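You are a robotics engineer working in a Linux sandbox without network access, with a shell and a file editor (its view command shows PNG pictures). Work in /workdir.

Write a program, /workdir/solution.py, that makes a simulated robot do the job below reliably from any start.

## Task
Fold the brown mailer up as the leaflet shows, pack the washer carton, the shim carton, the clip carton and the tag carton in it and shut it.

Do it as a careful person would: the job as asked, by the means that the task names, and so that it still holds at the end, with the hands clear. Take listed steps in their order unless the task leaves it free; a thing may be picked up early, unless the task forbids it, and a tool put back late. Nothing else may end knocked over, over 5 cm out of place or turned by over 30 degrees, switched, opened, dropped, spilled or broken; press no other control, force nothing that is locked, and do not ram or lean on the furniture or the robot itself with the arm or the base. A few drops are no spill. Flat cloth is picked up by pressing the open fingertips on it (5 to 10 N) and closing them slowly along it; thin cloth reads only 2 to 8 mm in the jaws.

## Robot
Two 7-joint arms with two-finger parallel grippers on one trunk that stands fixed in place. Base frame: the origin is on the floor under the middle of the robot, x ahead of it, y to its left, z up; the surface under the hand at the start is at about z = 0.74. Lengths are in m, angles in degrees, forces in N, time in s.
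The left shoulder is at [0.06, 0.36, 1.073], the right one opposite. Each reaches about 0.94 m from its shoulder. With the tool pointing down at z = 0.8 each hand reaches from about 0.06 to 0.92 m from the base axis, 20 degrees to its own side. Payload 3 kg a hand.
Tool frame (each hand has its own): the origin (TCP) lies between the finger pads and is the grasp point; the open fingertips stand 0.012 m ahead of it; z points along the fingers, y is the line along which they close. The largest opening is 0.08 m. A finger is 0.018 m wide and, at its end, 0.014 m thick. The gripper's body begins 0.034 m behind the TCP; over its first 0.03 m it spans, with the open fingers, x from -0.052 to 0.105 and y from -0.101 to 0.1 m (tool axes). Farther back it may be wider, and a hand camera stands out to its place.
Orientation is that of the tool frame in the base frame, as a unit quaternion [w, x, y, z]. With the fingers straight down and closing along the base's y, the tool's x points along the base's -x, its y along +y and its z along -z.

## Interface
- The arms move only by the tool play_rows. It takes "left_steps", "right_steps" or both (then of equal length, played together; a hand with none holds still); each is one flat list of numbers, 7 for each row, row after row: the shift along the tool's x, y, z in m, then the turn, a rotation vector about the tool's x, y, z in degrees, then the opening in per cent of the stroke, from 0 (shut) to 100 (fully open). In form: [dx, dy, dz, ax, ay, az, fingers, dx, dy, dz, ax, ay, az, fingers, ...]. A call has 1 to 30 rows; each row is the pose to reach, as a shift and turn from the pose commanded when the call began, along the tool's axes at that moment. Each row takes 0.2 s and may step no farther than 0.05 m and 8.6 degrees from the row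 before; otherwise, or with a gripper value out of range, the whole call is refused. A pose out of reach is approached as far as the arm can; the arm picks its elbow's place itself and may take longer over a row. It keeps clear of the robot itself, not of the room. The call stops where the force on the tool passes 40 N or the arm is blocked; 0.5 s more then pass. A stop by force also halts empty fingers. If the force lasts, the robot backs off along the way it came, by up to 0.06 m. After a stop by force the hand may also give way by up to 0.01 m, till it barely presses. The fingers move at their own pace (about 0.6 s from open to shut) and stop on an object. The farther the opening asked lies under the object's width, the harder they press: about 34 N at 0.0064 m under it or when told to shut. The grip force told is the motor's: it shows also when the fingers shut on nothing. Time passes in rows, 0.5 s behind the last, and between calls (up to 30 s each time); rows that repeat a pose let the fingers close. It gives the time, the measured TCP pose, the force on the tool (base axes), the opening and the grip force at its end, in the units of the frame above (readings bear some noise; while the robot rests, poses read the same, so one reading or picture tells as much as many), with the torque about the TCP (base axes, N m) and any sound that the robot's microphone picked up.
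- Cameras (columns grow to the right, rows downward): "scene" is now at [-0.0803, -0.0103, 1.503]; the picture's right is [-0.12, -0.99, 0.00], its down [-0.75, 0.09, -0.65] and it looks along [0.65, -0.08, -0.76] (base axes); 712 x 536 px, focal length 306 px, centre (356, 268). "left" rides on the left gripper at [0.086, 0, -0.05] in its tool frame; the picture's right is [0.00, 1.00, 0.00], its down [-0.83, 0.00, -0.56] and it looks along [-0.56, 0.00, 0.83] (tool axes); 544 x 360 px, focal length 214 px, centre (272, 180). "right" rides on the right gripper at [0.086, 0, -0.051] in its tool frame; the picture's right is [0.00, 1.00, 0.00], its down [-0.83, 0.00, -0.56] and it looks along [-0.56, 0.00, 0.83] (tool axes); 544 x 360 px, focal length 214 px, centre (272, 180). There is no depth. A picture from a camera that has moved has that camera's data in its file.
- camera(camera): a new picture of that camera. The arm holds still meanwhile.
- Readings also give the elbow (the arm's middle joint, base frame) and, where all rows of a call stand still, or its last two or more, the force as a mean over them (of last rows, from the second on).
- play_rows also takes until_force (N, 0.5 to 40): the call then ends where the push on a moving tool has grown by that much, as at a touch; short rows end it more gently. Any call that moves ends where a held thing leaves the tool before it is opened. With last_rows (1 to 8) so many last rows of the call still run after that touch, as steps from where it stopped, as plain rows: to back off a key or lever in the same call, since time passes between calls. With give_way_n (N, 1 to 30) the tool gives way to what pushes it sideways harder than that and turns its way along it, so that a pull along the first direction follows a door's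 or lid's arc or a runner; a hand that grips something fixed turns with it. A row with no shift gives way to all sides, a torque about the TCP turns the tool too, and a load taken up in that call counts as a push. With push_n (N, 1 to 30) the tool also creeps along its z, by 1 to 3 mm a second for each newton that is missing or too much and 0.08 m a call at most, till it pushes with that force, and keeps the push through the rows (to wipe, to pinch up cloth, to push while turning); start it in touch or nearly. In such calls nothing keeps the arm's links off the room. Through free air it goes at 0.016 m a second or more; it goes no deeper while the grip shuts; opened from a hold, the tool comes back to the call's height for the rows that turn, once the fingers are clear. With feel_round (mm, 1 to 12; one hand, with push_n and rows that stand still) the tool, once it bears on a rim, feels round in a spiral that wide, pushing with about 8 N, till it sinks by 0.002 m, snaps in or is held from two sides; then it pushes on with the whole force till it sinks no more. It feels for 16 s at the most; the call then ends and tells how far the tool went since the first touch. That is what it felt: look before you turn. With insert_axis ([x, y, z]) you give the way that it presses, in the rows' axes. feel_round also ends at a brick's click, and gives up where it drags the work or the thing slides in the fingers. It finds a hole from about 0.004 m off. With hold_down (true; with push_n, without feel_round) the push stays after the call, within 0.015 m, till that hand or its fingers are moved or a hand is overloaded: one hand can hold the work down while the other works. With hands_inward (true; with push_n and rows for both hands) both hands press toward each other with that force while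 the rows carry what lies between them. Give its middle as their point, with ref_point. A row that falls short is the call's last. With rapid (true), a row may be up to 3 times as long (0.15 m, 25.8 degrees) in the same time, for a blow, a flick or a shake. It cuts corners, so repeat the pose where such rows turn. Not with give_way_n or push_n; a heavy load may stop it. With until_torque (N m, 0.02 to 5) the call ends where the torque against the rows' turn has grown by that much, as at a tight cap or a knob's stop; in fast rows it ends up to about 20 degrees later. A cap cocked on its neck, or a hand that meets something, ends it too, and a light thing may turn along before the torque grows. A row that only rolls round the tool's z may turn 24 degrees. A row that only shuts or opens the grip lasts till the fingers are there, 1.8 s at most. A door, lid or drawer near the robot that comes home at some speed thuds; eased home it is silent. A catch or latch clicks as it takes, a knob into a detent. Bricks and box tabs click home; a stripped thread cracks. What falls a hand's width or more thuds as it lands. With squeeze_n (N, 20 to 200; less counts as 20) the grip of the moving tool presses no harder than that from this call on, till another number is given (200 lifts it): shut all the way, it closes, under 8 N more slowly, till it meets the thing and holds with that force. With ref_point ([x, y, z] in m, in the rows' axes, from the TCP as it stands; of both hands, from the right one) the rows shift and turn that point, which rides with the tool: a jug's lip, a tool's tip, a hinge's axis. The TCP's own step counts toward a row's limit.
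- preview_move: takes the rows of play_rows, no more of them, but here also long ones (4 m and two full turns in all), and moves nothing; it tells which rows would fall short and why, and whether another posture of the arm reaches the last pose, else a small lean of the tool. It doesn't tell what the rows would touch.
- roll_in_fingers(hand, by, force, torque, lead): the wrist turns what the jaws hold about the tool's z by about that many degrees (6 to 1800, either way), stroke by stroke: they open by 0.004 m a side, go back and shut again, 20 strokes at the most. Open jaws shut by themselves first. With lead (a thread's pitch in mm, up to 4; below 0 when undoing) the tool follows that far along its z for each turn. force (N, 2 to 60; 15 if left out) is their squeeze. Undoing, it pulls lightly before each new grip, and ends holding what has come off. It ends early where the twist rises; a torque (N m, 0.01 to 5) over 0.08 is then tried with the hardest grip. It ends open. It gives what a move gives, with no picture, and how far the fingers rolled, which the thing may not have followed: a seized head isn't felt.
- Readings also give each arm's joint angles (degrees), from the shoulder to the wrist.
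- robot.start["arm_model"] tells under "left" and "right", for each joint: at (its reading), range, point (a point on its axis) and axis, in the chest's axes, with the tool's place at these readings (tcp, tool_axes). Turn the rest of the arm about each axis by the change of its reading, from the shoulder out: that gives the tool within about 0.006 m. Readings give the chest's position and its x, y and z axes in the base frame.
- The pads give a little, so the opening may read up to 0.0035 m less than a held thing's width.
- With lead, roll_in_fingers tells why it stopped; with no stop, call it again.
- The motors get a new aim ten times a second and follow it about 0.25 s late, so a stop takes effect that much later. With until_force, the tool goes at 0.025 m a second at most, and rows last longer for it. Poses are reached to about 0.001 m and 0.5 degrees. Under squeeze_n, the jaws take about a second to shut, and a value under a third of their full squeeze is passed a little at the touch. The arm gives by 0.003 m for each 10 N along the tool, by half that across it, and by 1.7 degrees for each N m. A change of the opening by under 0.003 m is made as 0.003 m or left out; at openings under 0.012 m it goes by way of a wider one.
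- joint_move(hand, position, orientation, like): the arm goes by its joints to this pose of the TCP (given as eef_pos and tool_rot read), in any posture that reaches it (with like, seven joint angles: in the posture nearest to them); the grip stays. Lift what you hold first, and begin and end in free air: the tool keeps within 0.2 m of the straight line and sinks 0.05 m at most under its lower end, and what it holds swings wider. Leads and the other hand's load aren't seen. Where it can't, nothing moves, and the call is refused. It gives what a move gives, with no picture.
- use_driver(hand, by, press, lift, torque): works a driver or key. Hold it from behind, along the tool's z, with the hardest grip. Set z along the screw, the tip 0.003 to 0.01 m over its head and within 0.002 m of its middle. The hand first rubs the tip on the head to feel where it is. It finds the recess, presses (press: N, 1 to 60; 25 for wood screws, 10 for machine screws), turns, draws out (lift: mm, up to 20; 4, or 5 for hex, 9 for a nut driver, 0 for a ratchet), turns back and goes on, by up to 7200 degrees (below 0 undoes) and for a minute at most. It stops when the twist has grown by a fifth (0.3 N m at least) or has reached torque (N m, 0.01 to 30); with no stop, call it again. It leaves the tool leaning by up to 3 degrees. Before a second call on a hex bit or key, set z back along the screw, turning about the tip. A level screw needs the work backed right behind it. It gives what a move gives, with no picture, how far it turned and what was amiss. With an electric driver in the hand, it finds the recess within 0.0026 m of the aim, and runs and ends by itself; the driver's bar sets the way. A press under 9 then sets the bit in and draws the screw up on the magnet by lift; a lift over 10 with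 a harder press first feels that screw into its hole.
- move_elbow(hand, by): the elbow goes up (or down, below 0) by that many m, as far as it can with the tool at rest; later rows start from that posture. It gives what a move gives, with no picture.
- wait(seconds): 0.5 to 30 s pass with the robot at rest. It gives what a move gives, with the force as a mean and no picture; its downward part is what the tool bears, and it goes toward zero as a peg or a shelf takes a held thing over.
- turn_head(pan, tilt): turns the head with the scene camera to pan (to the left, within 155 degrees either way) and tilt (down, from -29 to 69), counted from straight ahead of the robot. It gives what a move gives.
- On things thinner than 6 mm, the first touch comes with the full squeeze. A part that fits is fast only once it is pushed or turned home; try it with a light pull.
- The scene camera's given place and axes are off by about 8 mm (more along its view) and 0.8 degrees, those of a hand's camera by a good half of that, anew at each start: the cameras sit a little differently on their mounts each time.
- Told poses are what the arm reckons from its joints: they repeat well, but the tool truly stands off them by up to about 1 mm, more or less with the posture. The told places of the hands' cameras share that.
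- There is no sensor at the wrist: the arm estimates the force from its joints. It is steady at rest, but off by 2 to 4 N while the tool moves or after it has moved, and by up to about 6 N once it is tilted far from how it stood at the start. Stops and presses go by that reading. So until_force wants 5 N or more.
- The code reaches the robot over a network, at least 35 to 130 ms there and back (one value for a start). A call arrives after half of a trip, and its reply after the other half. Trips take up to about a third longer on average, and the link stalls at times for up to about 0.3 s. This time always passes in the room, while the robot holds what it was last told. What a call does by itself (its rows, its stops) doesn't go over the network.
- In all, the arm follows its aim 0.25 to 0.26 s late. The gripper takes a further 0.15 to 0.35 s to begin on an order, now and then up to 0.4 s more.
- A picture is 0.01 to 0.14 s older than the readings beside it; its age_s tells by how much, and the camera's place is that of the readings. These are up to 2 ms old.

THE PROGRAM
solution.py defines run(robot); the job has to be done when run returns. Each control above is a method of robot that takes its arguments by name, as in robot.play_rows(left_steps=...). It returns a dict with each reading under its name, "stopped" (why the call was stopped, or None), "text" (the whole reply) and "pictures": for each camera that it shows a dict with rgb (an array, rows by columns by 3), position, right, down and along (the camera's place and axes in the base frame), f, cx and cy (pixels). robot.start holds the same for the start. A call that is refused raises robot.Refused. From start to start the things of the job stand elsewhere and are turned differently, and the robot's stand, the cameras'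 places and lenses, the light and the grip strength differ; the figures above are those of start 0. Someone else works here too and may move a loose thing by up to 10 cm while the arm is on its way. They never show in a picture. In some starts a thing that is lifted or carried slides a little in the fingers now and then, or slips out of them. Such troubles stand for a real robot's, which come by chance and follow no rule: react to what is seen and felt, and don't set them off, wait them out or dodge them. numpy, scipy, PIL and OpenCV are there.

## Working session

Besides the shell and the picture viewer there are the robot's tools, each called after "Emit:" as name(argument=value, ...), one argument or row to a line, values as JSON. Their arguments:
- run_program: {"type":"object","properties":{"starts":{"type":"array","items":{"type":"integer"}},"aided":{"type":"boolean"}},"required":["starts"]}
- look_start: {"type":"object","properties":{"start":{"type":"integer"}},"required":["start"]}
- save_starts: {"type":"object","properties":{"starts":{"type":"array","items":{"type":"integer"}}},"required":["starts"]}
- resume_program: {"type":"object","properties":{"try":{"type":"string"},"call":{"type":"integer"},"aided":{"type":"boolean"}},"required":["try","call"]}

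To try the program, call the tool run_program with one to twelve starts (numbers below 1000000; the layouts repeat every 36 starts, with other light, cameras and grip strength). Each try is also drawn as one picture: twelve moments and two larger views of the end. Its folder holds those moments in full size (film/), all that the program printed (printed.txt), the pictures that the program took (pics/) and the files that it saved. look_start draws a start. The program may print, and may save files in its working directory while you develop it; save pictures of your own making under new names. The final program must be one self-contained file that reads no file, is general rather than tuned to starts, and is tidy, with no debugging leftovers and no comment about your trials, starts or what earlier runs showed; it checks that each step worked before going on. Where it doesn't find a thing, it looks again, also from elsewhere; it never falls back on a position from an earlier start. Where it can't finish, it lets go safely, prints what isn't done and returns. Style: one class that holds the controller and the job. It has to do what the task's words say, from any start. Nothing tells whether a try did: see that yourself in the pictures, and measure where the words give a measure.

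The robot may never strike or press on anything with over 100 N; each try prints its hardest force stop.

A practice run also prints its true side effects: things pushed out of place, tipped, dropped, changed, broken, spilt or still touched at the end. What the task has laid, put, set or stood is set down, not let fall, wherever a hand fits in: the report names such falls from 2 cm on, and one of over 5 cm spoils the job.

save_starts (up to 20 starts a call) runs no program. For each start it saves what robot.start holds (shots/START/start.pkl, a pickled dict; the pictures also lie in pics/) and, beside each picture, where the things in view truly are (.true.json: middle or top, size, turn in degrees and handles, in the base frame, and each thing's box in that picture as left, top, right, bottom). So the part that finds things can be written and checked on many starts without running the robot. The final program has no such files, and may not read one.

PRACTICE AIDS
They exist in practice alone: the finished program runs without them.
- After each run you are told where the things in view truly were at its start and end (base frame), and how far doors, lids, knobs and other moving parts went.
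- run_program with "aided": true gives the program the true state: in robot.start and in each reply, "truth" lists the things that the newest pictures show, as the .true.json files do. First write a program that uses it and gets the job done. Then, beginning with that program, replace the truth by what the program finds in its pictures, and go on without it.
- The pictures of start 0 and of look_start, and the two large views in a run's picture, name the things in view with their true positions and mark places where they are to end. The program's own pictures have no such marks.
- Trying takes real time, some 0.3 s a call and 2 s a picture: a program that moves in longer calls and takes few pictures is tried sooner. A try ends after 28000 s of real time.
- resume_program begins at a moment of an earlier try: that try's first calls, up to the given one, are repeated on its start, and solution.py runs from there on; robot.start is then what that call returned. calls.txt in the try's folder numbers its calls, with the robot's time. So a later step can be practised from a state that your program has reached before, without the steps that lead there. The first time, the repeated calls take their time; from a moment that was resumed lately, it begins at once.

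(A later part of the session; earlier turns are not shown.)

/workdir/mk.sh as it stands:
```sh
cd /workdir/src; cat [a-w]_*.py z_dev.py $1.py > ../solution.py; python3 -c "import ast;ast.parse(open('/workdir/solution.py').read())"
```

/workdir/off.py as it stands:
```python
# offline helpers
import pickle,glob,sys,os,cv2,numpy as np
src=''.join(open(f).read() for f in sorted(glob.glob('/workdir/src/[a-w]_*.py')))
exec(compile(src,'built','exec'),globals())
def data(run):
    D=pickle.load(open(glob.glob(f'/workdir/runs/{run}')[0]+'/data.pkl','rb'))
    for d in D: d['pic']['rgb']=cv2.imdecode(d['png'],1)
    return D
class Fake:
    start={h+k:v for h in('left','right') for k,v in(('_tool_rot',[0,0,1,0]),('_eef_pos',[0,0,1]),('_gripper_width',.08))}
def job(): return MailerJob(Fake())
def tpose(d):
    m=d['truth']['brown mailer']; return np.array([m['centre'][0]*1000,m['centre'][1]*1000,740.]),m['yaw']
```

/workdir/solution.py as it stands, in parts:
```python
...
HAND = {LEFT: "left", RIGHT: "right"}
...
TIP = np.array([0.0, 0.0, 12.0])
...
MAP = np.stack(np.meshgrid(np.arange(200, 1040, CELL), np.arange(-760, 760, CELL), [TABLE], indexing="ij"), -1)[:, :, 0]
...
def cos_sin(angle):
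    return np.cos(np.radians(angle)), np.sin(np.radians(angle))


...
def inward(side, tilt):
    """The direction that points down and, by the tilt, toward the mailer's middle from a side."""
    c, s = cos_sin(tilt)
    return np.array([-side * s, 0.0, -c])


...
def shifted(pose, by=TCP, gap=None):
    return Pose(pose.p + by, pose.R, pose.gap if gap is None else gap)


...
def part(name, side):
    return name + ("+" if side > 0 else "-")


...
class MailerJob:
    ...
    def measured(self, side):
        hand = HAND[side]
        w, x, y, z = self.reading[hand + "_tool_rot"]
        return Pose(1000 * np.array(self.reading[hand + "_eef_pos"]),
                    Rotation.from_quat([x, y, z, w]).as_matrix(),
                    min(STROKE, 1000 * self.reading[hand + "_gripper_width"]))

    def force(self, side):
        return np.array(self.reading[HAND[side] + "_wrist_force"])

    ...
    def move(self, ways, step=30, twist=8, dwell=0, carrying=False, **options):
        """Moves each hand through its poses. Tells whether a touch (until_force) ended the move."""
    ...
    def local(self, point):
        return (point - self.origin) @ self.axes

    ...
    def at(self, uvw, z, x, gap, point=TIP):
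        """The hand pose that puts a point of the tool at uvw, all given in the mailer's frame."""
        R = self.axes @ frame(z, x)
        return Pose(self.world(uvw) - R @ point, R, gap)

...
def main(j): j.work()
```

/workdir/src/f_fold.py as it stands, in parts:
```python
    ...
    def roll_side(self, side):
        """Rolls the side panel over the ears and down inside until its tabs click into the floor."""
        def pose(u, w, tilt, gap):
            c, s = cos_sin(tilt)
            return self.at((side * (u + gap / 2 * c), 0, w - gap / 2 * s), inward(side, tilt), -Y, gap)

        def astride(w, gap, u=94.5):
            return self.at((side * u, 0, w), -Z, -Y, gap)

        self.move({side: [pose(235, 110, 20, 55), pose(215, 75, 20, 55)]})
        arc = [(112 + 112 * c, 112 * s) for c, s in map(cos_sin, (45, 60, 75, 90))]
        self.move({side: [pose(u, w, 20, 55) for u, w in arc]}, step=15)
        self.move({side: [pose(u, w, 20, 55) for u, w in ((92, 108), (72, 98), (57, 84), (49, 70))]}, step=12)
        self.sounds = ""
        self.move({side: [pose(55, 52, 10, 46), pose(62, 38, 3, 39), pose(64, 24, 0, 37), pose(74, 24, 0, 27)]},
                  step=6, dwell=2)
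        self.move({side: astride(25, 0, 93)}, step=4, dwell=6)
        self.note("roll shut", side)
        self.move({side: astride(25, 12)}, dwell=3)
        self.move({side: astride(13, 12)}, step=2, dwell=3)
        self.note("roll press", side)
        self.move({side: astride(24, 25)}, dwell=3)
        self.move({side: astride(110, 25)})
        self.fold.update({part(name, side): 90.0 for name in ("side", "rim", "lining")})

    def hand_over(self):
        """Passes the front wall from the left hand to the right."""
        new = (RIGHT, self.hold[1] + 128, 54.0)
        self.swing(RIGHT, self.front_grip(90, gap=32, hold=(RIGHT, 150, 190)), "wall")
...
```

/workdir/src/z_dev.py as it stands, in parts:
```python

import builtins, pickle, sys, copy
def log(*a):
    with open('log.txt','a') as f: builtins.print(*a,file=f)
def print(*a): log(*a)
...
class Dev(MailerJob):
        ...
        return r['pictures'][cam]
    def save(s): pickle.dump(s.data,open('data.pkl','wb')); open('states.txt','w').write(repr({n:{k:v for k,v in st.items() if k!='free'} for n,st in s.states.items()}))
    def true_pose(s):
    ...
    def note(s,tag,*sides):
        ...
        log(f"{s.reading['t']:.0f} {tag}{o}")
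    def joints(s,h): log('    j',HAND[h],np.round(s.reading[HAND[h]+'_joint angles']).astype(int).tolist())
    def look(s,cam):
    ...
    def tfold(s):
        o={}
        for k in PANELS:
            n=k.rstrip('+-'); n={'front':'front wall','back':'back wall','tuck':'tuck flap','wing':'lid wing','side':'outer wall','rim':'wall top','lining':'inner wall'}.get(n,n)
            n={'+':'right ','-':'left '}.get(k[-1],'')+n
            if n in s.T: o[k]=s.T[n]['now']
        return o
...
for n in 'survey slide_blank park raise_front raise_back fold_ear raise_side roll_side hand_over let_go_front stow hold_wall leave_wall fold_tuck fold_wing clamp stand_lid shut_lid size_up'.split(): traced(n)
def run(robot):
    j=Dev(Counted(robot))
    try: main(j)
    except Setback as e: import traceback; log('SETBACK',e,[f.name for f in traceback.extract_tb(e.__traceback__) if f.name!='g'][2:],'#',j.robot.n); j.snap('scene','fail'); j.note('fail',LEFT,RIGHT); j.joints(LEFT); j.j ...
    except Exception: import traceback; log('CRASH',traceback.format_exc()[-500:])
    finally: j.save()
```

```bash
cd /workdir && python3 - <<'E'
import re
s=open('src/f_fold.py').read()
old=s[s.index('        self.note("roll shut", side)'):s.index('        self.move({side: astride(24, 25)}, dwell=3)')]
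new='''        self.note("roll shut", side)
        for _ in range(3):
            self.move({side: astride(25, 13)}, dwell=3)
            self.move({side: astride(15, 13)}, step=2, dwell=3)
            self.note("roll press", side)
            if self.sounds.count("click") < 2:
                self.move({side: astride(15, 0)}, dwell=6)
                self.note("roll close", side)
            if self.sounds.count("click") >= 2:
                break
'''
s=s.replace(old,new).replace("self.move({side: astride(24, 25)}, dwell=3)","self.move({side: [astride(20, 13), astride(24, 25)]}, dwell=3)")
open('src/f_fold.py','w').write(s)
s=open('src/z_dev.py').read()
s=s.replace("repr({n:{k:v for k,v in st.items() if k!='free'} for n,st in s.states.items()})","repr({n:{k:(base64.b64encode(zlib.compress(np.packbits(v).tobytes())) if k=='free' else v) for k,v in st.items()} for n,st in s.states.items()})")
s=s.replace("import builtins, pickle, sys, copy","import builtins, pickle, sys, copy, base64, zlib")
s=s.replace("def run(robot):","""def restore(j,st):
    for k,v in st.items():
        if k=='free': v=np.unpackbits(np.frombuffer(zlib.decompress(base64.b64decode(v)),np.uint8))[:MAP[...,0].size].reshape(MAP.shape[:2])>0
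        if k=='T': v={**v,**j.T}
        if k=='goal': v={h:shifted(j.goal[h],gap=v[h].gap) for h in v}
        setattr(j,k,v)
def run(robot):""")
open('src/z_dev.py','w').write(s)
open('res.py','w').write('''# res.py RUN CALL 'code' : build a solution.py that resumes from the job state after that call
import sys,glob,os
from off import *
from numpy import array,float32
run,n,code=sys.argv[1],int(sys.argv[2]),sys.argv[3]
st=eval(open(glob.glob(f'runs/{run}')[0]+'/states.txt').read())[n]
open('src/x3.py','w').write("from numpy import array,float32\\ndef main(j):\\n    restore(j,"+repr(st)+")\\n    j.robot.n=%d\\n"%n+"".join("    "+l+"\\n" for l in code.split("\\n")))
os.system('sh mk.sh x3')
''')
E
grep -n "stow\|park\|SETBACK\|held" runs/053_start1/log.txt | head -20; sed -n 20,48p runs/053_start1/calls.txt | cut -c1-200; sh mk.sh x2
```

```text
4:47 #31 park['tag']->None c[241, 152, 9] 81 t0 | m[1, -1, 1] -0 t0 
10:91 #58 park['washer']->None c[-187, 117, 9] 76 t0 | m[0, -1, 2] 0 t0 
12:95 #62 park['washer']->None c[-187, 117, 9] 76 t0 | m[0, -1, 2] 0 t0 
14:   note 107: {'stopped in row 4 (left hand)': 'the held thing left the tool; the commanded pose is now the measured one'}
16:113 #75 park['washer']->None c[-187, 116, 9] 76 t0 | m[0, -1, 2] 0 t0 
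18:127 #85 park['washer']->None c[-200, 219, 9] -90 t0 | m[0, -1, 2] 0 t0 
20:146 #97 park['clip']->None c[368, 64, 9] -90 t0 | m[0, -1, 2] 0 t0 
36:SETBACK the right side did not lock ['work', 'build_side'] # 169
20 28.7 s play_rows
21 31.0 s joint_move
22 34.3 s joint_move
23 35.7 s play_rows
24 35.8 s camera
25 36.8 s play_rows
26 38.3 s play_rows
27 40.9 s play_rows
28 43.2 s play_rows
29 44.2 s play_rows
30 46.1 s play_rows
31 47.3 s play_rows
32 48.6 s play_rows
33 51.2 s joint_move
34 53.3 s joint_move
35 54.7 s joint_move
36 56.2 s play_rows
37 56.4 s camera
38 56.5 s camera
39 57.9 s play_rows
40 61.2 s play_rows
41 62.2 s play_rows
42 64.4 s play_rows
43 70.0 s play_rows
44 71.1 s play_rows
45 72.7 s play_rows
46 72.7 s camera
47 72.8 s camera
48 73.9 s play_rows
```

```bash
cd /workdir && sed -n 1,22p runs/053_start1/log.txt | cut -c1-200; sed -n 49,86p runs/053_start1/calls.txt | cut -c1-200 | tr '\n' ';'; ls runs/053_start1/pics | head -40 | tr '\n' ' '
```

```text
   fit [267, 271, 278, 186, 271, 278, 160] err[-0.5, 1.0] 0.0
31 #21 survey[]->None | m[1, -1, 1] -0 t0 
   spot tag 0.96 [1.4 1.1] 0
47 #31 park['tag']->None c[241, 152, 9] 81 t0 | m[1, -1, 1] -0 t0 
   fit [52, 59] err[-0.4, 1.8] -0.0
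61 touch {-1: np.float64(0.8), 1: np.float64(1.1999999999999773)} l:[-172.0, 79.2, 0.0] g0.0 F[0, 1, 5] r:[172.0, -78.0, 0.4] g0.0 F[2, -2, 5] | m[1, -1, 1] -0 t0 
   fit [157, 108] err[-0.4, 0.6] -0.0
73 #47 slide_blank[]->None | m[0, -1, 2] 0 t0 
   spot washer 0.91 [0.3 0.5] -1
91 #58 park['washer']->None c[-187, 117, 9] 76 t0 | m[0, -1, 2] 0 t0 
   spot washer 0.96 [-0.5  1.8] 0
95 #62 park['washer']->None c[-187, 117, 9] 76 t0 | m[0, -1, 2] 0 t0 
   spot washer 0.95 [ 2.  -1.6] 0
   note 107: {'stopped in row 4 (left hand)': 'the held thing left the tool; the commanded pose is now the measured one'}
   spot washer 0.93 [ 2.2 -1.6] 0
113 #75 park['washer']->None c[-187, 116, 9] 76 t0 | m[0, -1, 2] 0 t0 
   spot washer 0.96 [ 2.2 -1.9] 0
127 #85 park['washer']->None c[-200, 219, 9] -90 t0 | m[0, -1, 2] 0 t0 
   spot clip 0.96 [0.7 2. ] 1
146 #97 park['clip']->None c[368, 64, 9] -90 t0 | m[0, -1, 2] 0 t0 
   fit [231] err[0.0, 0.9] -0.1
   fit [181] err[-0.8, 1.2] -0.1
49 75.9 s joint_move;50 76.8 s play_rows;51 79.2 s joint_move;52 80.5 s play_rows;53 80.5 s camera;54 81.5 s play_rows;55 83.1 s play_rows;56 87.3 s play_rows;57 89.6 s play_rows;58 90.8 s play_rows;59 92.1 s play_rows;60 93.5 s joint_move;61 94.8 s play_rows;62 94.9 s camera;63 96.3 s play_rows;64 99.0 s joint_move;65 100.4 s play_rows;66 100.4 s camera;67 101.4 s play_rows;68 103.0 s play_rows;69 105.5 s play_rows;70 107.0 s play_rows;71 109.2 s play_rows;72 110.3 s play_rows;73 111.5 s play_rows;74 112.8 s joint_move;75 112.8 s camera;76 113.9 s joint_move;77 115.3 s play_rows;78 115.3 s camera;79 116.3 s play_rows;80 117.9 s play_rows;81 120.4 s play_rows;82 122.6 s play_rows;83 123.5 s play_rows;84 125.7 s play_rows;85 126.8 s play_rows;86 128.2 s play_rows;000_left.json 000_left.png 000_right.json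 000_right.png 000_scene.json 000_scene.png 006_scene.json 006_scene.png 008_left.json 008_left.png 011_left.json 011_left.png 013_left.json 013_left.png 018_right.json 018_right.png 021_right.json 021_right.png 023_right.json 023_right.png 029_right.json 029_right.png 046_left.json 046_left.png 047_right.json 047_right.png 057_left.json 057_left.png 058_right.json 058_right.png 065_left.json 065_left.png 077_left.json 077_left.png 082_left.json 082_left.png 093_left.json 093_left.png 096_left.json 096_left.png 
```

```bash
cd /workdir && cat > t11.py <<'E'
from off import *
D=data('053_start1')
from numpy import array,float32
S=eval(open('runs/053_start1/states.txt').read())
for n in (21,47,58,62,75): print(n,S[n]['cartons']['washer'], np.round(S[n]['goal'][-1].p),S[n]['goal'][-1].gap)
print([ (d['n'],d['tag']) for d in D if 50<d['n']<80])
im=[d['pic']['rgb'] for d in D if d['n'] in (53,62)]
cv2.imwrite('m1.png',np.hstack(im)[:,:,::-1])
E
python3 t11.py
```

```text
21 Carton(p=array([540.71848611, 254.65803563, 740.        ]), yaw=np.float64(169.05031690246204), size=array([62., 36., 18.])) [ 379.  400. 1050.] 80.0
47 Carton(p=array([540.71848611, 254.65803563, 740.        ]), yaw=np.float64(169.05031690246204), size=array([62., 36., 18.])) [516. 170. 902.] 0
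58 Carton(p=array([541.2748015 , 259.48575501, 740.        ]), yaw=np.float64(170.2783344566488), size=array([62., 36., 18.])) [541. 259. 832.] 75.0
62 Carton(p=array([559.52179126, 188.79529664, 740.        ]), yaw=np.float64(166.35794946379656), size=array([62., 36., 18.])) [541. 259. 835.] 75.0
75 Carton(p=array([561.24294184, 185.43391165, 740.        ]), yaw=np.float64(165.89286996701537), size=array([62., 36., 18.])) [ 556.  192. 1020.] 44.0
[(53, 'pick_up<park'), (62, 'pick_up<park'), (66, 'pick_up<park'), (75, 'peek<search_carton'), (78, 'pick_up<park')]
```

View /workdir/m1.png

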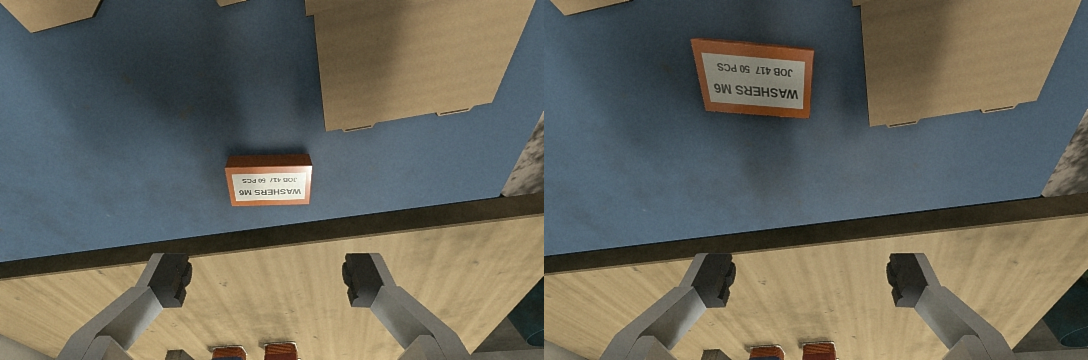

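Emit:
run_program(
  starts=[1,12,5,16],
  aided=true,
)

```text
start 1: the program ran to its end; ended at 303 s after 165 calls; force stops 0; side effects: mailer front is still touched; picture: runs/054_start1/film.png
truly, at the start (base frame, m): brown mailer middle [0.471, -0.068, 0.741], turned -81.0 degrees; washer carton middle [0.541, 0.259, 0.749], turned -9.0 degrees; brown mailer inside top [0.475, -0.067, 0.743], turned -81.0 degrees; shim carton middle [0.729, 0.132, 0.749], turned 34.0 degrees; clip carton middle [0.507, -0.363, 0.749], turned 49.0 degrees; tag carton middle [0.604, -0.283, 0.749], turned 141.0 degrees; brown mailer right inner wall middle [0.503, -0.264, 0.741], turned to 0.0 degrees (shut 90.0, open 0.0); brown mailer right wall top middle [0.497, -0.23, 0.741], turned to 0.0 degrees (shut 90.0, open 0.0); brown mailer right outer wall middle [0.492, -0.196, 0.741], turned to -0.0 degrees (shut 90.0, open 0.0); knurled nut middle [0.488, -0.465, 0.749], turned -90.0 degrees; brown mailer right back ear middle [0.579, -0.173, 0.741], turned to 0.0 degrees (shut 90.0, open 0.0); brown mailer right front ear middle [0.402, -0.201, 0.741], turned to -0.0 degrees (shut 90.0, open 0.0); brown mailer left inner wall middle [0.44, 0.129, 0.741], turned to 0.0 degrees (shut 90.0, open 0.0); clamp strap middle [0.563, -0.5, 0.746], turned -90.0 degrees; heel block middle [0.648, -0.47, 0.75], turned -90.0 degrees; brown mailer left wall top middle [0.446, 0.095, 0.741], turned to 0.0 degrees (shut 90.0, open 0.0)
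truly, at the end (base frame, m): brown mailer middle [0.445, 0.0, 0.743], turned -90.0 degrees; washer carton middle [0.664, 0.255, 0.749], turned 0.0 degrees; brown mailer inside top [0.449, 0.0, 0.745], turned -90.0 degrees; clip carton middle [0.505, -0.367, 0.749], turned 0.0 degrees; tag carton middle [0.662, -0.284, 0.749], turned -180.0 degrees; brown mailer right wall top middle [0.447, -0.096, 0.807], turned to 69.8 degrees (shut 90.0, open 0.0); brown mailer front wall middle [0.386, -0.001, 0.775], turned to 89.0 degrees (shut 90.0, open 0.0); brown mailer right inner wall middle [0.446, -0.091, 0.777], turned to 106.3 degrees (shut 90.0, open 0.0); brown mailer right outer wall middle [0.446, -0.099, 0.774], turned to 89.7 degrees (shut 90.0, open 0.0); brown mailer right front ear middle [0.413, -0.096, 0.774], turned to 89.5 degrees (shut 90.0, open 0.0); brown mailer right lid wing middle [0.536, -0.111, 0.857], turned to 0.7 degrees (shut 90.0, open 0.0); brown mailer left outer wall middle [0.445, 0.13, 0.745], turned to 0.4 degrees (shut 90.0, open 0.0); brown mailer left wall top middle [0.444, 0.164, 0.745], turned to 0.1 degrees (shut 90.0, open 0.0); brown mailer lid middle [0.535, -0.001, 0.857], turned to -20.6 degrees (shut 90.0, open 0.0); brown mailer back wall middle [0.507, 0.0, 0.774], turned to 85.6 degrees (shut 90.0, open 0.0); brown mailer left back ear middle [0.519, 0.118, 0.772], turned to -28.1 degrees (shut 90.0, open 0.0)
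truly, parts that move: brown mailer right inner wall turns from 90 (shut) to 0 (open) degrees: 0 at the start, 0 to 106.3 on the way, 106.3 at the end; brown mailer right wall top turns from 90 (shut) to 0 (open) degrees: 0 at the start, 0 to 98.8 on the way, 69.8 at the end; brown mailer right outer wall turns from 90 (shut) to 0 (open) degrees: -0 at the start, -0.4 to 90.4 on the way, 89.7 at the end; brown mailer right back ear turns from 90 (shut) to 0 (open) degrees: 0 at the start, -64 to 152.6 on the way, 89.5 at the end; brown mailer right front ear turns from 90 (shut) to 0 (open) degrees: -0 at the start, -0 to 153.2 on the way, 89.5 at the end; brown mailer left inner wall turns from 90 (shut) to 0 (open) degrees: 0 at the start, 0 to 0 on the way, 0 at the end; brown mailer left wall top turns from 90 (shut) to 0 (open) degrees: 0 at the start, 0 to 0.1 on the way, 0.1 at the end; brown mailer right lid wing turns from 90 (shut) to 0 (open) degrees: 0 at the start, 0 to 1.3 on the way, 0.7 at the end

start 12: the program ran to its end; ended at 695 s after 357 calls; force stops 0; side effects: none; picture: runs/054_start12/film.png
truly, at the start (base frame, m): brown mailer middle [0.6, 0.134, 0.741], turned -138.0 degrees; washer carton middle [0.493, 0.353, 0.749], turned -142.0 degrees; brown mailer inside top [0.603, 0.131, 0.743], turned -138.0 degrees; shim carton middle [0.636, 0.397, 0.749], turned -179.0 degrees; clip carton middle [0.782, -0.192, 0.749], turned -172.0 degrees; tag carton middle [0.65, -0.228, 0.749], turned 39.0 degrees; brown mailer left front ear middle [0.63, 0.281, 0.741], turned to -0.0 degrees (shut 90.0, open 0.0); brown mailer right back ear middle [0.57, -0.014, 0.741], turned to 0.0 degrees (shut 90.0, open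 0.0); brown mailer right lid wing middle [0.639, -0.074, 0.741], turned to 0.0 degrees (shut 90.0, open 0.0); brown mailer right inner wall middle [0.452, 0.0, 0.741], turned to 0.0 degrees (shut 90.0, open 0.0); brown mailer front wall middle [0.54, 0.201, 0.741], turned to 0.0 degrees (shut 90.0, open 0.0); brown mailer right wall top middle [0.478, 0.023, 0.741], turned to 0.0 degrees (shut 90.0, open 0.0); brown mailer right outer wall middle [0.504, 0.046, 0.741], turned to -0.0 degrees (shut 90.0, open 0.0); brown mailer left outer wall middle [0.697, 0.221, 0.741], turned to -0.0 degrees (shut 90.0, open 0.0); brown mailer left wall top middle [0.723, 0.244, 0.741], turned to 0.0 degrees (shut 90.0, open 0.0); knurled nut middle [0.538, -0.315, 0.749], turned -90.0 degrees
truly, at the end (base frame, m): brown mailer left wall top middle [0.502, 0.196, 0.805], turned to 84.0 degrees (shut 90.0, open 0.0); thick washer middle [0.538, -0.385, 0.744], turned -90.0 degrees; knurled nut middle [0.538, -0.315, 0.749], turned -90.0 degrees; die holder middle [0.493, -0.56, 0.749], turned -90.0 degrees; brown mailer left outer wall middle [0.502, 0.199, 0.773], turned to 89.6 degrees (shut 90.0, open 0.0); brown mailer left inner wall middle [0.502, 0.192, 0.774], turned to 95.3 degrees (shut 90.0, open 0.0); brown mailer left lid wing middle [0.504, 0.184, 0.78], turned to 99.8 degrees (shut 90.0, open 0.0); clamp strap middle [0.613, -0.35, 0.746], turned -90.0 degrees; brown mailer lid middle [0.504, 0.101, 0.803], turned to 91.5 degrees (shut 90.0, open 0.0); brown mailer front wall middle [0.443, 0.101, 0.773], turned to 89.8 degrees (shut 90.0, open 0.0); slotted bolster middle [0.639, -0.56, 0.76], turned -90.0 degrees; tee bolt middle [0.698, -0.385, 0.776], turned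 -90.0 degrees; heel block middle [0.698, -0.32, 0.75], turned -90.0 degrees; brown mailer back wall middle [0.561, 0.101, 0.773], turned to 89.7 degrees (shut 90.0, open 0.0)
truly, parts that move: brown mailer left front ear turns from 90 (shut) to 0 (open) degrees: -0 at the start, -0 to 151.7 on the way, 89.5 at the end; brown mailer right back ear turns from 90 (shut) to 0 (open) degrees: 0 at the start, -67.5 to 156.1 on the way, 89.5 at the end; brown mailer right lid wing turns from 90 (shut) to 0 (open) degrees: 0 at the start, -6.1 to 169.5 on the way, 100 at the end; brown mailer right inner wall turns from 90 (shut) to 0 (open) degrees: 0 at the start, 0 to 109.9 on the way, 97.7 at the end; brown mailer front wall turns from 90 (shut) to 0 (open) degrees: 0 at the start, 0 to 125 on the way, 89.8 at the end; brown mailer right wall top turns from 90 (shut) to 0 (open) degrees: 0 at the start, 0 to 98.9 on the way, 81.6 at the end; brown mailer right outer wall turns from 90 (shut) to 0 (open) degrees: -0 at the start, -1.2 to 90.4 on the way, 89.6 at the end; brown mailer left outer wall turns from 90 (shut) to 0 (open) degrees: -0 at the start, -0.1 to 90.4 on the way, 89.6 at the end

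start 5: the program ran to its end; ended at 655 s after 348 calls; force stops 1, the hardest at 46 N; side effects: mailer lid is still touched; mailer flap is still touched; mailer left side is still touched; mailer left roll is still touched; picture: runs/054_start5/film.png
truly, at the start (base frame, m): brown mailer middle [0.513, 0.038, 0.741], turned -110.0 degrees; washer carton middle [0.429, 0.309, 0.749], turned -153.0 degrees; brown mailer inside top [0.517, 0.037, 0.743], turned -110.0 degrees; shim carton middle [0.552, 0.308, 0.749], turned 14.0 degrees; clip carton middle [0.512, -0.276, 0.749], turned 121.0 degrees; tag carton middle [0.604, -0.276, 0.749], turned 23.0 degrees; brown mailer left inner wall middle [0.581, 0.225, 0.741], turned to 0.0 degrees (shut 90.0, open 0.0); brown mailer right back ear middle [0.555, -0.106, 0.741], turned to 0.0 degrees (shut 90.0, open 0.0); brown mailer right lid wing middle [0.644, -0.127, 0.741], turned to 0.0 degrees (shut 90.0, open 0.0); brown mailer left wall top middle [0.569, 0.193, 0.741], turned to 0.0 degrees (shut 90.0, open 0.0); brown mailer right inner wall middle [0.445, -0.149, 0.741], turned to 0.0 degrees (shut 90.0, open 0.0); knurled nut middle [0.488, -0.415, 0.749], turned -90.0 degrees; heel block middle [0.648, -0.42, 0.75], turned -90.0 degrees; brown mailer right wall top middle [0.456, -0.117, 0.741], turned to 0.0 degrees (shut 90.0, open 0.0); brown mailer left outer wall middle [0.557, 0.16, 0.741], turned to -0.0 degrees (shut 90.0, open 0.0); clamp strap middle [0.563, -0.45, 0.746], turned -90.0 degrees
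truly, at the end (base frame, m): brown mailer middle [0.427, -0.001, 0.742], turned -96.0 degrees; washer carton middle [0.447, 0.0, 0.752], turned 174.0 degrees; brown mailer inside top [0.431, -0.002, 0.743], turned -96.0 degrees; shim carton middle [0.453, 0.036, 0.752], turned -5.0 degrees; clip carton middle [0.445, -0.042, 0.752], turned 175.0 degrees; tag carton middle [0.395, 0.003, 0.752], turned 84.0 degrees; brown mailer tuck flap middle [0.419, 0.0, 0.887], turned to 115.6 degrees (shut 90.0, open 0.0); brown mailer left wall top middle [0.437, 0.093, 0.805], turned to 86.6 degrees (shut 90.0, open 0.0); brown mailer left outer wall middle [0.438, 0.097, 0.773], turned to 89.6 degrees (shut 90.0, open 0.0); brown mailer left inner wall middle [0.437, 0.09, 0.774], turned to 92.8 degrees (shut 90.0, open 0.0); brown mailer left lid wing middle [0.448, 0.081, 0.848], turned to 98.1 degrees (shut 90.0, open 0.0); brown mailer lid middle [0.461, -0.005, 0.857], turned to 23.4 degrees (shut 90.0, open 0.0); brown mailer back wall middle [0.485, -0.007, 0.773], turned to 91.2 degrees (shut 90.0, open 0.0); brown mailer right lid wing middle [0.432, -0.102, 0.849], turned to 58.3 degrees (shut 90.0, open 0.0); brown mailer front wall middle [0.368, 0.005, 0.773], turned to 89.9 degrees (shut 90.0, open 0.0); brown mailer right wall top middle [0.417, -0.096, 0.804], turned to 95.2 degrees (shut 90.0, open 0.0)
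truly, parts that move: brown mailer left inner wall turns from 90 (shut) to 0 (open) degrees: 0 at the start, 0 to 110.2 on the way, 92.8 at the end; brown mailer right back ear turns from 90 (shut) to 0 (open) degrees: 0 at the start, -65.6 to 153.6 on the way, 89.5 at the end; brown mailer right lid wing turns from 90 (shut) to 0 (open) degrees: 0 at the start, -10.8 to 106.3 on the way, 58.3 at the end; brown mailer left wall top turns from 90 (shut) to 0 (open) degrees: 0 at the start, 0 to 99.2 on the way, 86.6 at the end; brown mailer right inner wall turns from 90 (shut) to 0 (open) degrees: 0 at the start, 0 to 105.8 on the way, 87.9 at the end; brown mailer right wall top turns from 90 (shut) to 0 (open) degrees: 0 at the start, 0 to 99.1 on the way, 95.2 at the end; brown mailer left outer wall turns from 90 (shut) to 0 (open) degrees: -0 at the start, -0.1 to 90.4 on the way, 89.6 at the end; brown mailer right outer wall turns from 90 (shut) to 0 (open) degrees: -0 at the start, -0.9 to 90.4 on the way, 89.6 at the end

start 16: the program ran to its end; ended at 671 s after 350 calls; force stops 0; side effects: none; picture: runs/054_start16/film.png
truly, at the start (base frame, m): brown mailer middle [0.655, -0.077, 0.741], turned -151.0 degrees; washer carton middle [0.874, 0.176, 0.749], turned 67.0 degrees; brown mailer inside top [0.657, -0.081, 0.743], turned -151.0 degrees; shim carton middle [0.648, 0.186, 0.749], turned -143.0 degrees; clip carton middle [0.51, -0.335, 0.749], turned 11.0 degrees; tag carton middle [0.656, -0.395, 0.749], turned -57.0 degrees; brown mailer right lid wing middle [0.647, -0.288, 0.741], turned to 0.0 degrees (shut 90.0, open 0.0); brown mailer right back ear middle [0.593, -0.214, 0.741], turned to 0.0 degrees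 (shut 90.0, open 0.0); knurled nut middle [0.588, -0.465, 0.749], turned -90.0 degrees; brown mailer lid middle [0.743, -0.234, 0.741], turned to -0.0 degrees (shut 90.0, open 0.0); clamp strap middle [0.663, -0.5, 0.746], turned -90.0 degrees; brown mailer tuck flap middle [0.785, -0.308, 0.741], turned to -0.0 degrees (shut 90.0, open 0.0); brown mailer right wall top middle [0.512, -0.158, 0.741], turned to -0.0 degrees (shut 90.0, open 0.0); brown mailer right inner wall middle [0.482, -0.175, 0.741], turned to 0.0 degrees (shut 90.0, open 0.0); brown mailer right outer wall middle [0.542, -0.141, 0.741], turned to -0.0 degrees (shut 90.0, open 0.0); brown mailer back wall middle [0.7, -0.156, 0.741], turned to -0.0 degrees (shut 90.0, open 0.0)
truly, at the end (base frame, m): knurled nut middle [0.588, -0.465, 0.749], turned -90.0 degrees; thick washer middle [0.588, -0.535, 0.744], turned -90.0 degrees; brown mailer left wall top middle [0.552, 0.098, 0.805], turned to 83.9 degrees (shut 90.0, open 0.0); clamp strap middle [0.663, -0.5, 0.746], turned -90.0 degrees; brown mailer right wall top middle [0.553, -0.092, 0.805], turned to 84.6 degrees (shut 90.0, open 0.0); brown mailer left outer wall middle [0.552, 0.101, 0.773], turned to 89.6 degrees (shut 90.0, open 0.0); brown mailer left inner wall middle [0.552, 0.094, 0.774], turned to 95.4 degrees (shut 90.0, open 0.0); brown mailer right outer wall middle [0.553, -0.096, 0.773], turned to 89.6 degrees (shut 90.0, open 0.0); brown mailer left lid wing middle [0.553, 0.086, 0.78], turned to 99.1 degrees (shut 90.0, open 0.0)
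truly, parts that move: brown mailer right lid wing turns from 90 (shut) to 0 (open) degrees: 0 at the start, -10.3 to 168 on the way, 99.2 at the end; brown mailer right back ear turns from 90 (shut) to 0 (open) degrees: 0 at the start, -65.4 to 155.6 on the way, 89.5 at the end; brown mailer lid turns from 90 (shut) to 0 (open) degrees: -0 at the start, -73.4 to 91.5 on the way, 91.5 at the end; brown mailer tuck flap turns from 90 (shut) to 0 (open) degrees: -0 at the start, -0.2 to 113.2 on the way, 88 at the end; brown mailer right wall top turns from 90 (shut) to 0 (open) degrees: -0 at the start, -0 to 99 on the way, 84.6 at the end; brown mailer right inner wall turns from 90 (shut) to 0 (open) degrees: 0 at the start, 0 to 105.8 on the way, 94.7 at the end; brown mailer right outer wall turns from 90 (shut) to 0 (open) degrees: -0 at the start, -1.7 to 90.4 on the way, 89.6 at the end; brown mailer back wall turns from 90 (shut) to 0 (open) degrees: -0 at the start, -0.8 to 116.2 on the way, 89.9 at the end
```

```bash
cd /workdir; for s in 1 12 5 16; do echo == $s; grep -A3 "roll shut" runs/054_start$s/log.txt | grep -v "^--" | cut -c1-175 | sed 's/ | m.*t[01] / /; s/rbe=90//; s/rfe=90//;s/lbe=90//; s/lfe=90//'; done; echo; tail -22 runs/054_start5/log.txt | cut -c1-230
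```

```text
== 1
283 roll shut r:[90.5, -0.8, 27.0] g20.4 F[0, 1, 0] bw=86 fw=88 rbe=89  riw=73 row=89 rwt=90
287 roll press r:[91.1, -0.4, 25.6] g18.4 F[4, -6, 23] bw=86 fw=89   riw=86 row=90 rwt=81
289 roll close r:[92.8, 0.1, 25.5] g13.0 F[7, -7, 25] bw=86 fw=89   riw=104 row=90 rwt=70
292 roll press r:[92.3, -0.3, 21.7] g15.2 F[4, -5, 15] bw=86 fw=89   riw=100 row=90 rwt=72
== 12
274 roll shut r:[94.4, 1.9, 25.6] g9.2 F[3, 1, 5] bw=87 fw=90   riw=110 row=90 rwt=70
277 roll press r:[93.5, 1.6, 21.5] g13.4 F[4, -6, 17] bw=87 fw=90   riw=109 row=90 rwt=70
280 roll close r:[94.5, 2.3, 21.5] g9.2 F[6, -4, 17] bw=87 fw=90   riw=110 row=90 rwt=70
283 roll press r:[93.4, 1.7, 21.5] g13.4 F[3, -4, 17] bw=87 fw=90   riw=110 row=90 rwt=69
375 roll shut l:[-94.5, 0.2, 25.8] g9.2 F[-2, -1, 2] fw=90   liw=104 low=90 lwt=76  riw=98 row=90 rwt=81
   note 379: {'heard': 'click, click'}
379 roll press l:[-93.8, -0.2, 19.8] g13.4 F[0, -4, 12] fw=90   liw=96 low=90 lwt=84  riw=98 row=90 rwt=81
382 #190 roll_side[-1]->None hold[1.0, 67.2, 54.2] fw=90  liw=96 low=90 lwt=84  riw=98 row=90 rwt=81
== 5
295 roll shut r:[93.7, 1.1, 25.8] g9.4 F[2, -1, 4] bw=86 fw=89   riw=106 row=90 rwt=74
   note 298: {'heard': 'click, click'}
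298 roll press r:[92.7, 1.0, 20.3] g13.3 F[2, -3, 12] bw=88 fw=89   riw=94 row=90 rwt=85
301 #164 roll_side[1]->None hold[-1.0, -59.3, 54.2] fw=89 l=-19   riw=91 row=90 rwt=88
381 roll shut l:[-93.2, 0.2, 25.6] g9.2 F[-2, -1, 4] fw=90   liw=110 low=90 lwt=70  riw=91 row=90 rwt=88
384 roll press l:[-93.4, 0.4, 22.1] g13.2 F[-1, -6, 19] fw=90   liw=109 low=90 lwt=70  riw=91 row=90 rwt=88
387 roll close l:[-94.2, 0.7, 22.0] g9.2 F[-2, -3, 21] fw=90   liw=108 low=90 lwt=72  riw=91 row=90 rwt=88
   note 390: {'heard': 'click, click'}
== 16
254 roll shut r:[92.8, 1.0, 26.4] g9.2 F[-1, -1, 4] | m[-2, 1, 3] -0 t2 bw=87 fw=88   riw=106 row=90 rwt=74
   note 257: {'heard': 'click, click'}
257 roll press r:[92.9, 0.7, 20.7] g13.3 F[1, -5, 12] bw=88 fw=89   riw=95 row=90 rwt=84
260 #136 roll_side[1]->None hold[-1.0, -59.7, 54.9] fw=89 l=-15   riw=95 row=90 rwt=84
341 roll shut l:[-91.8, -1.3, 26.7] g17.0 F[3, 0, 3] fw=90   liw=90 low=89 lwt=79  riw=95 row=90 rwt=84
   note 342: {'stopped in row 2 (left hand)': 'the held thing left the tool; the commanded pose is now the measured one'}
345 roll press l:[-93.5, 0.5, 22.1] g12.9 F[-1, -4, 15] fw=90   liw=109 low=90 lwt=70  riw=95 row=90 rwt=84
347 roll close l:[-93.9, 0.7, 22.0] g9.2 F[-1, -2, 15] fw=90   liw=108 low=90 lwt=72  riw=95 row=90 rwt=84

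545 folds lid=-24.5 tuck=64.8 | m[-1, -1, 2] 0 t0 bw=90 fw=90 lbe=90 liw=92 low=90 lwt=88 l=-24 rwt=88
   note 554: {'the left wrist leant on something, up to 5 N': ''}
   note 556: {'the left wrist leant on something, up to 5 N': ''}
566 #302 fold_wing[1]->None | m[-1, -1, 2] 0 t0 bw=91 fw=90 lbe=90 liw=93 low=90 lwt=88 l=-22 rlw=64 rwt=88
571 #304 leave_wall[-1]->None | m[-1, -1, 1] 0 t0 lbe=90 liw=93 low=90 lwt=87 rbe=90 riw=91 rlw=64 row=90 rwt=88
   fit [152, 157, 184] err[-1.2, 2.2] 0.3
575 folds lid=-22.2 tuck=63.3 wing+=63.8 | m[1, -2, 1] -0 t0 liw=93 low=90 lwt=87 rbe=90 riw=91 rlw=64 row=90 rwt=88 tf=63
575 #309 size_up['lid', 'tuck', 'wing+']->None | m[1, -2, 1] -0 t0 liw=93 low=90 lwt=87 rbe=90 riw=91 rlw=64 row=90 rwt=88 tf=63
584 #313 hold_wall[1]->None | m[-1, -2, 1] -0 t0 bw=91 fw=90 lwt=87 l=-22 rbe=90 riw=92 rlw=64 row=90 rwt=89
605 #320 fold_wing[-1]->None | m[-1, -2, 2] -0 t0 bw=90 fw=90 llw=98 lwt=87 l=-24 rbe=90 riw=92 rlw=64 row=90 rwt=89
610 #322 leave_wall[1]->None | m[-1, -2, 1] -0 t0 liw=93 llw=98 low=90 lwt=87 rbe=90 riw=91 rlw=64 row=90 rwt=88
   fit [160, 146, 190] err[-1.0, 2.2] 0.0
614 folds lid=-23.5 tuck=63.2 wing+=63.7 wing-=98.3 | m[1, -2, 1] -0 t0 lbe=90 liw=93 llw=98 low=90 lwt=87 riw=91 rlw=64 row=90 rwt=88 tf=63
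614 #327 size_up['lid', 'tuck', 'wing+', 'wing-']->None | m[1, -2, 1] -0 t0 lbe=90 liw=93 llw=98 low=90 lwt=87 riw=91 rlw=64 row=90 rwt=88 tf=63
628 #335 clamp[-1]->None | m[1, -2, 1] -0 t0 bw=90 fw=90 lbe=90 liw=93 llw=98 low=90 lwt=87 l=-24 rlw=64 tf=63
643 #341 stand_lid[1]->None | m[3, -5, 1] -2 t0 bw=91 fw=90 lbe=90 liw=93 llw=98 low=90 lwt=87 l=5 rlw=61 tf=63
646 folds lid=5.3 tuck=63.2 | m[3, -5, 1] -2 t0 bw=91 fw=90 liw=93 llw=98 low=90 lwt=87 l=5 rlw=61 rwt=92 tf=63
   note 655: {'stopped in row 3 (right hand)': 'the force on the tool passed its limit at 46 N (the readings are from after the stop); the commanded pose is now the measured one'}
SETBACK stopped in row 3 (right hand): the force on the tool passed its limit at 46 N (the readings are from after the stop); the commanded pose is now the measured one ['work', 'finish', 'flaps', 'closing', 'shut_lid', 'move'] # 
655 fail l:[-100.0, 7.6, 60.3] g60.4 F[2, -1, 2] r:[-19.3, -17.4, 143.7] g40.6 F[1, 1, 8] | m[6, -22, 2] -7 t0 bw=91 fw=90 liw=93 llw=98 low=90 lwt=87 l=23 rlw=58 rwt=95 tf=116
    j left [16, 19, 10, 141, 88, 33, -146]
    j right [41, 11, 5, 137, -30, 23, -17]
```

View /workdir/runs/054_start12/film.png

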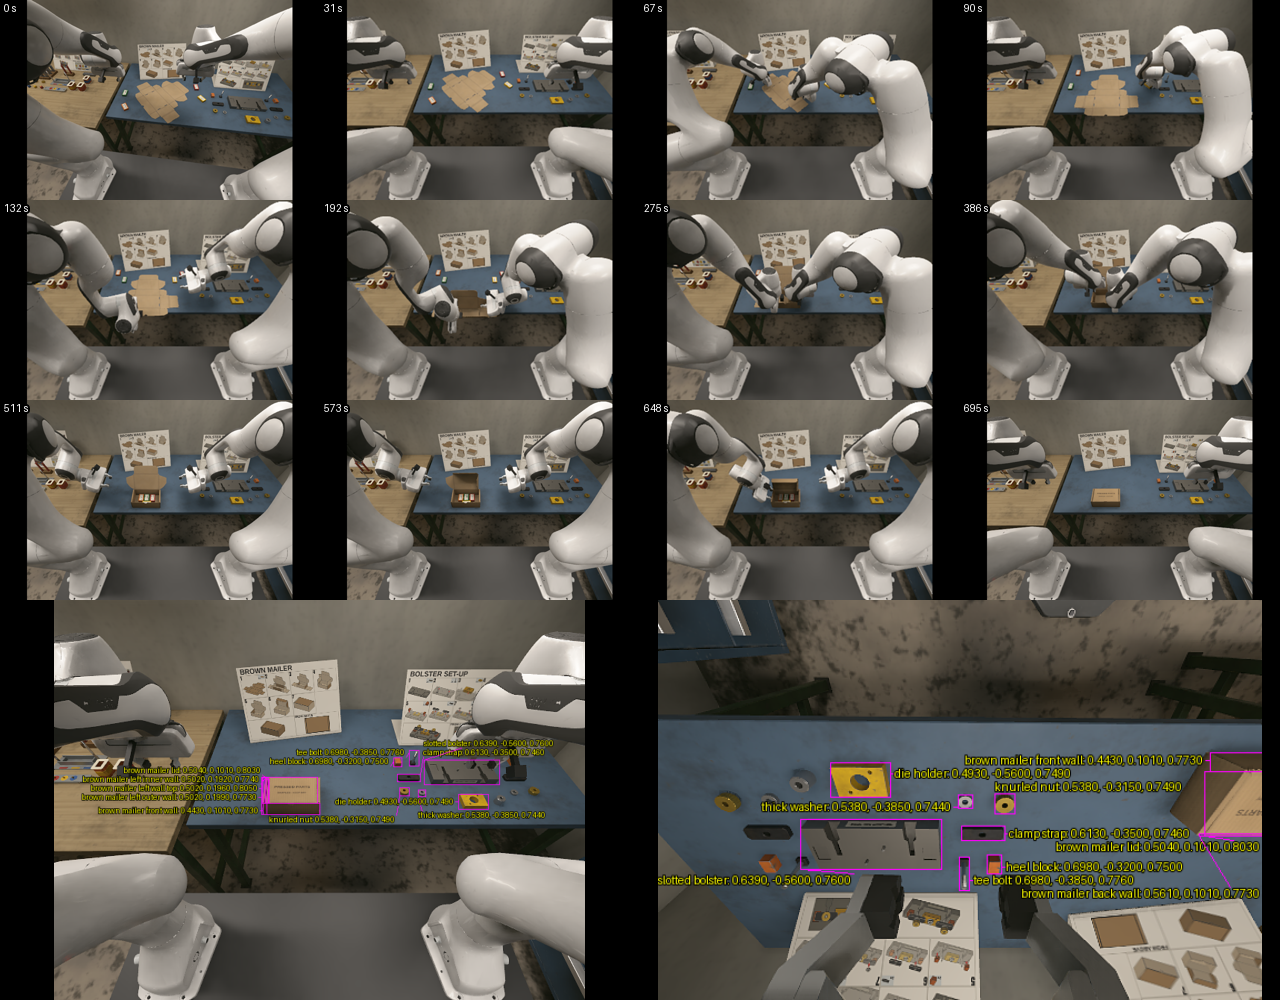

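```bash
cd /workdir && for s in 1 12 5 16; do echo == $s; grep -E "roll |heard|SETB" runs/054_start$s/log.txt | cut -c1-200 | sed -E 's/ t[012] / /; s/[rl][bf]e=(89|90)//g; s/[rl]ow=(89|90)//g; s/fw=(89|90)//; s/ +/ /g'; done
```

```text
== 1
283 roll shut r:[90.5, -0.8, 27.0] g20.4 F[0, 1, 0] | m[0, 1, 3] -0 bw=86 fw=88 riw=73 rwt=90
287 roll press r:[91.1, -0.4, 25.6] g18.4 F[4, -6, 23] | m[0, 2, 3] -0 bw=86 riw=86 rwt=81
289 roll close r:[92.8, 0.1, 25.5] g13.0 F[7, -7, 25] | m[-1, 2, 3] -0 bw=86 riw=104 rwt=70
292 roll press r:[92.3, -0.3, 21.7] g15.2 F[4, -5, 15] | m[-1, 2, 3] -0 bw=86 riw=100 rwt=72
295 roll close r:[92.8, 0.4, 21.7] g13.9 F[7, -3, 16] | m[-2, 2, 3] 1 bw=86 riw=102 rwt=72
298 roll press r:[92.4, -0.0, 21.9] g13.8 F[4, -5, 13] | m[-2, 2, 3] 1 bw=86 riw=104 rwt=71
300 roll close r:[92.8, 0.3, 22.0] g12.2 F[4, 0, 11] | m[-2, 2, 3] 1 bw=86 riw=106 rwt=70
SETBACK the right side did not lock ['work', 'build_side'] # 164
== 12
274 roll shut r:[94.4, 1.9, 25.6] g9.2 F[3, 1, 5] | m[0, 1, 2] 0 bw=87 riw=110 rwt=70
277 roll press r:[93.5, 1.6, 21.5] g13.4 F[4, -6, 17] | m[1, 1, 2] 0 bw=87 riw=109 rwt=70
280 roll close r:[94.5, 2.3, 21.5] g9.2 F[6, -4, 17] | m[0, 1, 2] 0 bw=87 riw=110 rwt=70
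283 roll press r:[93.4, 1.7, 21.5] g13.4 F[3, -4, 17] | m[0, 1, 2] 0 bw=87 riw=110 rwt=69
286 roll close r:[94.7, 2.4, 21.2] g9.5 F[5, -3, 16] | m[0, 2, 2] 0 bw=87 riw=103 rwt=78
 note 290: {'heard': 'click, click'}
290 roll press r:[93.3, 1.4, 20.2] g13.7 F[2, -3, 15] | m[1, 1, 2] 0 bw=88 riw=98 rwt=81
375 roll shut l:[-94.5, 0.2, 25.8] g9.2 F[-2, -1, 2] | m[0, 2, 2] -0 liw=104 lwt=76 riw=98 rwt=81
 note 379: {'heard': 'click, click'}
379 roll press l:[-93.8, -0.2, 19.8] g13.4 F[0, -4, 12] | m[-1, 2, 2] -1 liw=96 lwt=84 riw=98 rwt=81
== 5
295 roll shut r:[93.7, 1.1, 25.8] g9.4 F[2, -1, 4] | m[-1, 1, 2] 0 bw=86 riw=106 rwt=74
 note 298: {'heard': 'click, click'}
298 roll press r:[92.7, 1.0, 20.3] g13.3 F[2, -3, 12] | m[-1, 1, 2] 0 bw=88 riw=94 rwt=85
381 roll shut l:[-93.2, 0.2, 25.6] g9.2 F[-2, -1, 4] | m[2, -1, 2] 0 liw=110 lwt=70 riw=91 rwt=88
384 roll press l:[-93.4, 0.4, 22.1] g13.2 F[-1, -6, 19] | m[1, 0, 2] 0 liw=109 lwt=70 riw=91 rwt=88
387 roll close l:[-94.2, 0.7, 22.0] g9.2 F[-2, -3, 21] | m[1, 0, 3] 0 liw=108 lwt=72 riw=91 rwt=88
 note 390: {'heard': 'click, click'}
390 roll press l:[-92.9, 0.4, 20.0] g13.2 F[1, -3, 14] | m[0, -1, 2] 0 liw=92 lwt=88 riw=91 rwt=88
SETBACK stopped in row 3 (right hand): the force on the tool passed its limit at 46 N (the readings are from after the stop); the commanded pose is now the measured one ['work', 'finish', 'flaps', 'cl
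== 16
254 roll shut r:[92.8, 1.0, 26.4] g9.2 F[-1, -1, 4] | m[-2, 1, 3] -0 bw=87 fw=88 riw=106 rwt=74
 note 257: {'heard': 'click, click'}
257 roll press r:[92.9, 0.7, 20.7] g13.3 F[1, -5, 12] | m[-3, 1, 3] 1 bw=88 riw=95 rwt=84
341 roll shut l:[-91.8, -1.3, 26.7] g17.0 F[3, 0, 3] | m[0, -1, 2] 1 liw=90 lwt=79 riw=95 rwt=84
345 roll press l:[-93.5, 0.5, 22.1] g12.9 F[-1, -4, 15] | m[1, 1, 2] -0 liw=109 lwt=70 riw=95 rwt=84
347 roll close l:[-93.9, 0.7, 22.0] g9.2 F[-1, -2, 15] | m[2, 1, 2] -0 liw=108 lwt=72 riw=95 rwt=84
 note 351: {'heard': 'click, click'}
351 roll press l:[-93.5, 0.5, 20.3] g13.3 F[-1, -3, 13] | m[1, 1, 2] -0 liw=95 lwt=84 riw=95 rwt=84
```

```bash
cd /workdir
grep -E "raise_side|roll_side" runs/054_start12/log.txt runs/054_start1/log.txt | cut -c1-80
python3 - <<'E'
s=open('/workdir/src/z_dev.py').read()
s=s.replace("def joints(s,h):","""def rl(s,tag,h):
        t=s.tfold(); p=s.measured(h); a=[t.get(part(n,h)) for n in('side','rim','lining')]
        u=98+63*np.cos(np.radians(a[0]))+7*np.cos(np.radians(a[0]+a[1]))+63.9*np.cos(np.radians(sum(a))); w=1.5+63*np.sin(np.radians(a[0]))+7*np.sin(np.radians(a[0]+a[1]))+63.9*np.sin(np.radians(sum(a)))
        log(f"{tag} {a} tab u{u:.1f} w{w:.1f} tip{np.round(s.local(p.p+p.R@TIP),1)[::2].tolist()} g{p.gap:.1f} F{np.round(s.force(h)@s.axes).astype(int).tolist()} G{s.reading[HAND[h]+'_grasp_force']}")
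    def joints(s,h):""")
open('/workdir/src/z_dev.py','w').write(s)
E
cat > ex.txt <<'E'
s=j; side=1
def pose(u, w, tilt, gap):
    c, n = cos_sin(tilt)
    return s.at((side * (u + gap / 2 * c), 0, w - gap / 2 * n), inward(side, tilt), -Y, gap)
def astride(w, gap, u=94.5): return s.at((side * u, 0, w), -Z, -Y, gap)
s.move({side: [pose(235, 110, 20, 55), pose(215, 75, 20, 55)]})
s.move({side: [pose(112+112*c, 112*n, 20, 55) for c,n in map(cos_sin,(45,60,75,90))]}, step=15)
s.move({side: [pose(u, w, 20, 55) for u, w in ((92, 108), (72, 98), (57, 84), (49, 70))]}, step=12); s.rl('over',1)
s.move({side: [pose(55, 52, 10, 46), pose(62, 38, 3, 39), pose(64, 24, 0, 37), pose(74, 24, 0, 27)]}, step=6, dwell=2); s.rl('down',1)
s.move({side: astride(25, 0, 93)}, step=4, dwell=6); s.rl('shut',1)
s.move({side: astride(25, 0, 99)}, step=2, dwell=2); s.rl('out',1)
s.move({side: astride(25, 0, 93)}, step=2, dwell=2); s.rl('in',1)
s.move({side: astride(25, 10)}, dwell=5); s.rl('g10',1)
s.move({side: astride(15, 10)}, step=2, dwell=3); s.rl('press',1)
s.move({side: astride(11, 10)}, step=2, dwell=3); s.rl('press',1)
s.move({side: astride(30, 13)}, step=2, dwell=3); s.rl('free',1)
E
python3 res.py 054_start12 $(grep raise_side runs/054_start12/log.txt | head -1 | sed 's/.*#\([0-9]*\) .*/\1/') "$(cat ex.txt)"; grep -o "robot.n=[0-9]*" solution.py | tail -1
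```

```text
runs/054_start12/log.txt:261 #137 raise_side[1]->None hold[-1.0, -58.5, 53.3] | 
runs/054_start12/log.txt:292 #152 roll_side[1]->None hold[-1.0, -58.5, 53.3] | m
runs/054_start12/log.txt:362 #181 raise_side[-1]->None hold[1.0, 67.2, 54.2] | m
runs/054_start12/log.txt:382 #190 roll_side[-1]->None hold[1.0, 67.2, 54.2] | m[
runs/054_start1/log.txt:270 #148 raise_side[1]->None hold[-1.0, -59.6, 52.5] | m
runs/054_start1/log.txt:303 #164 roll_side[1]->None hold[-1.0, -59.6, 52.5] | m[
robot.n=137
```

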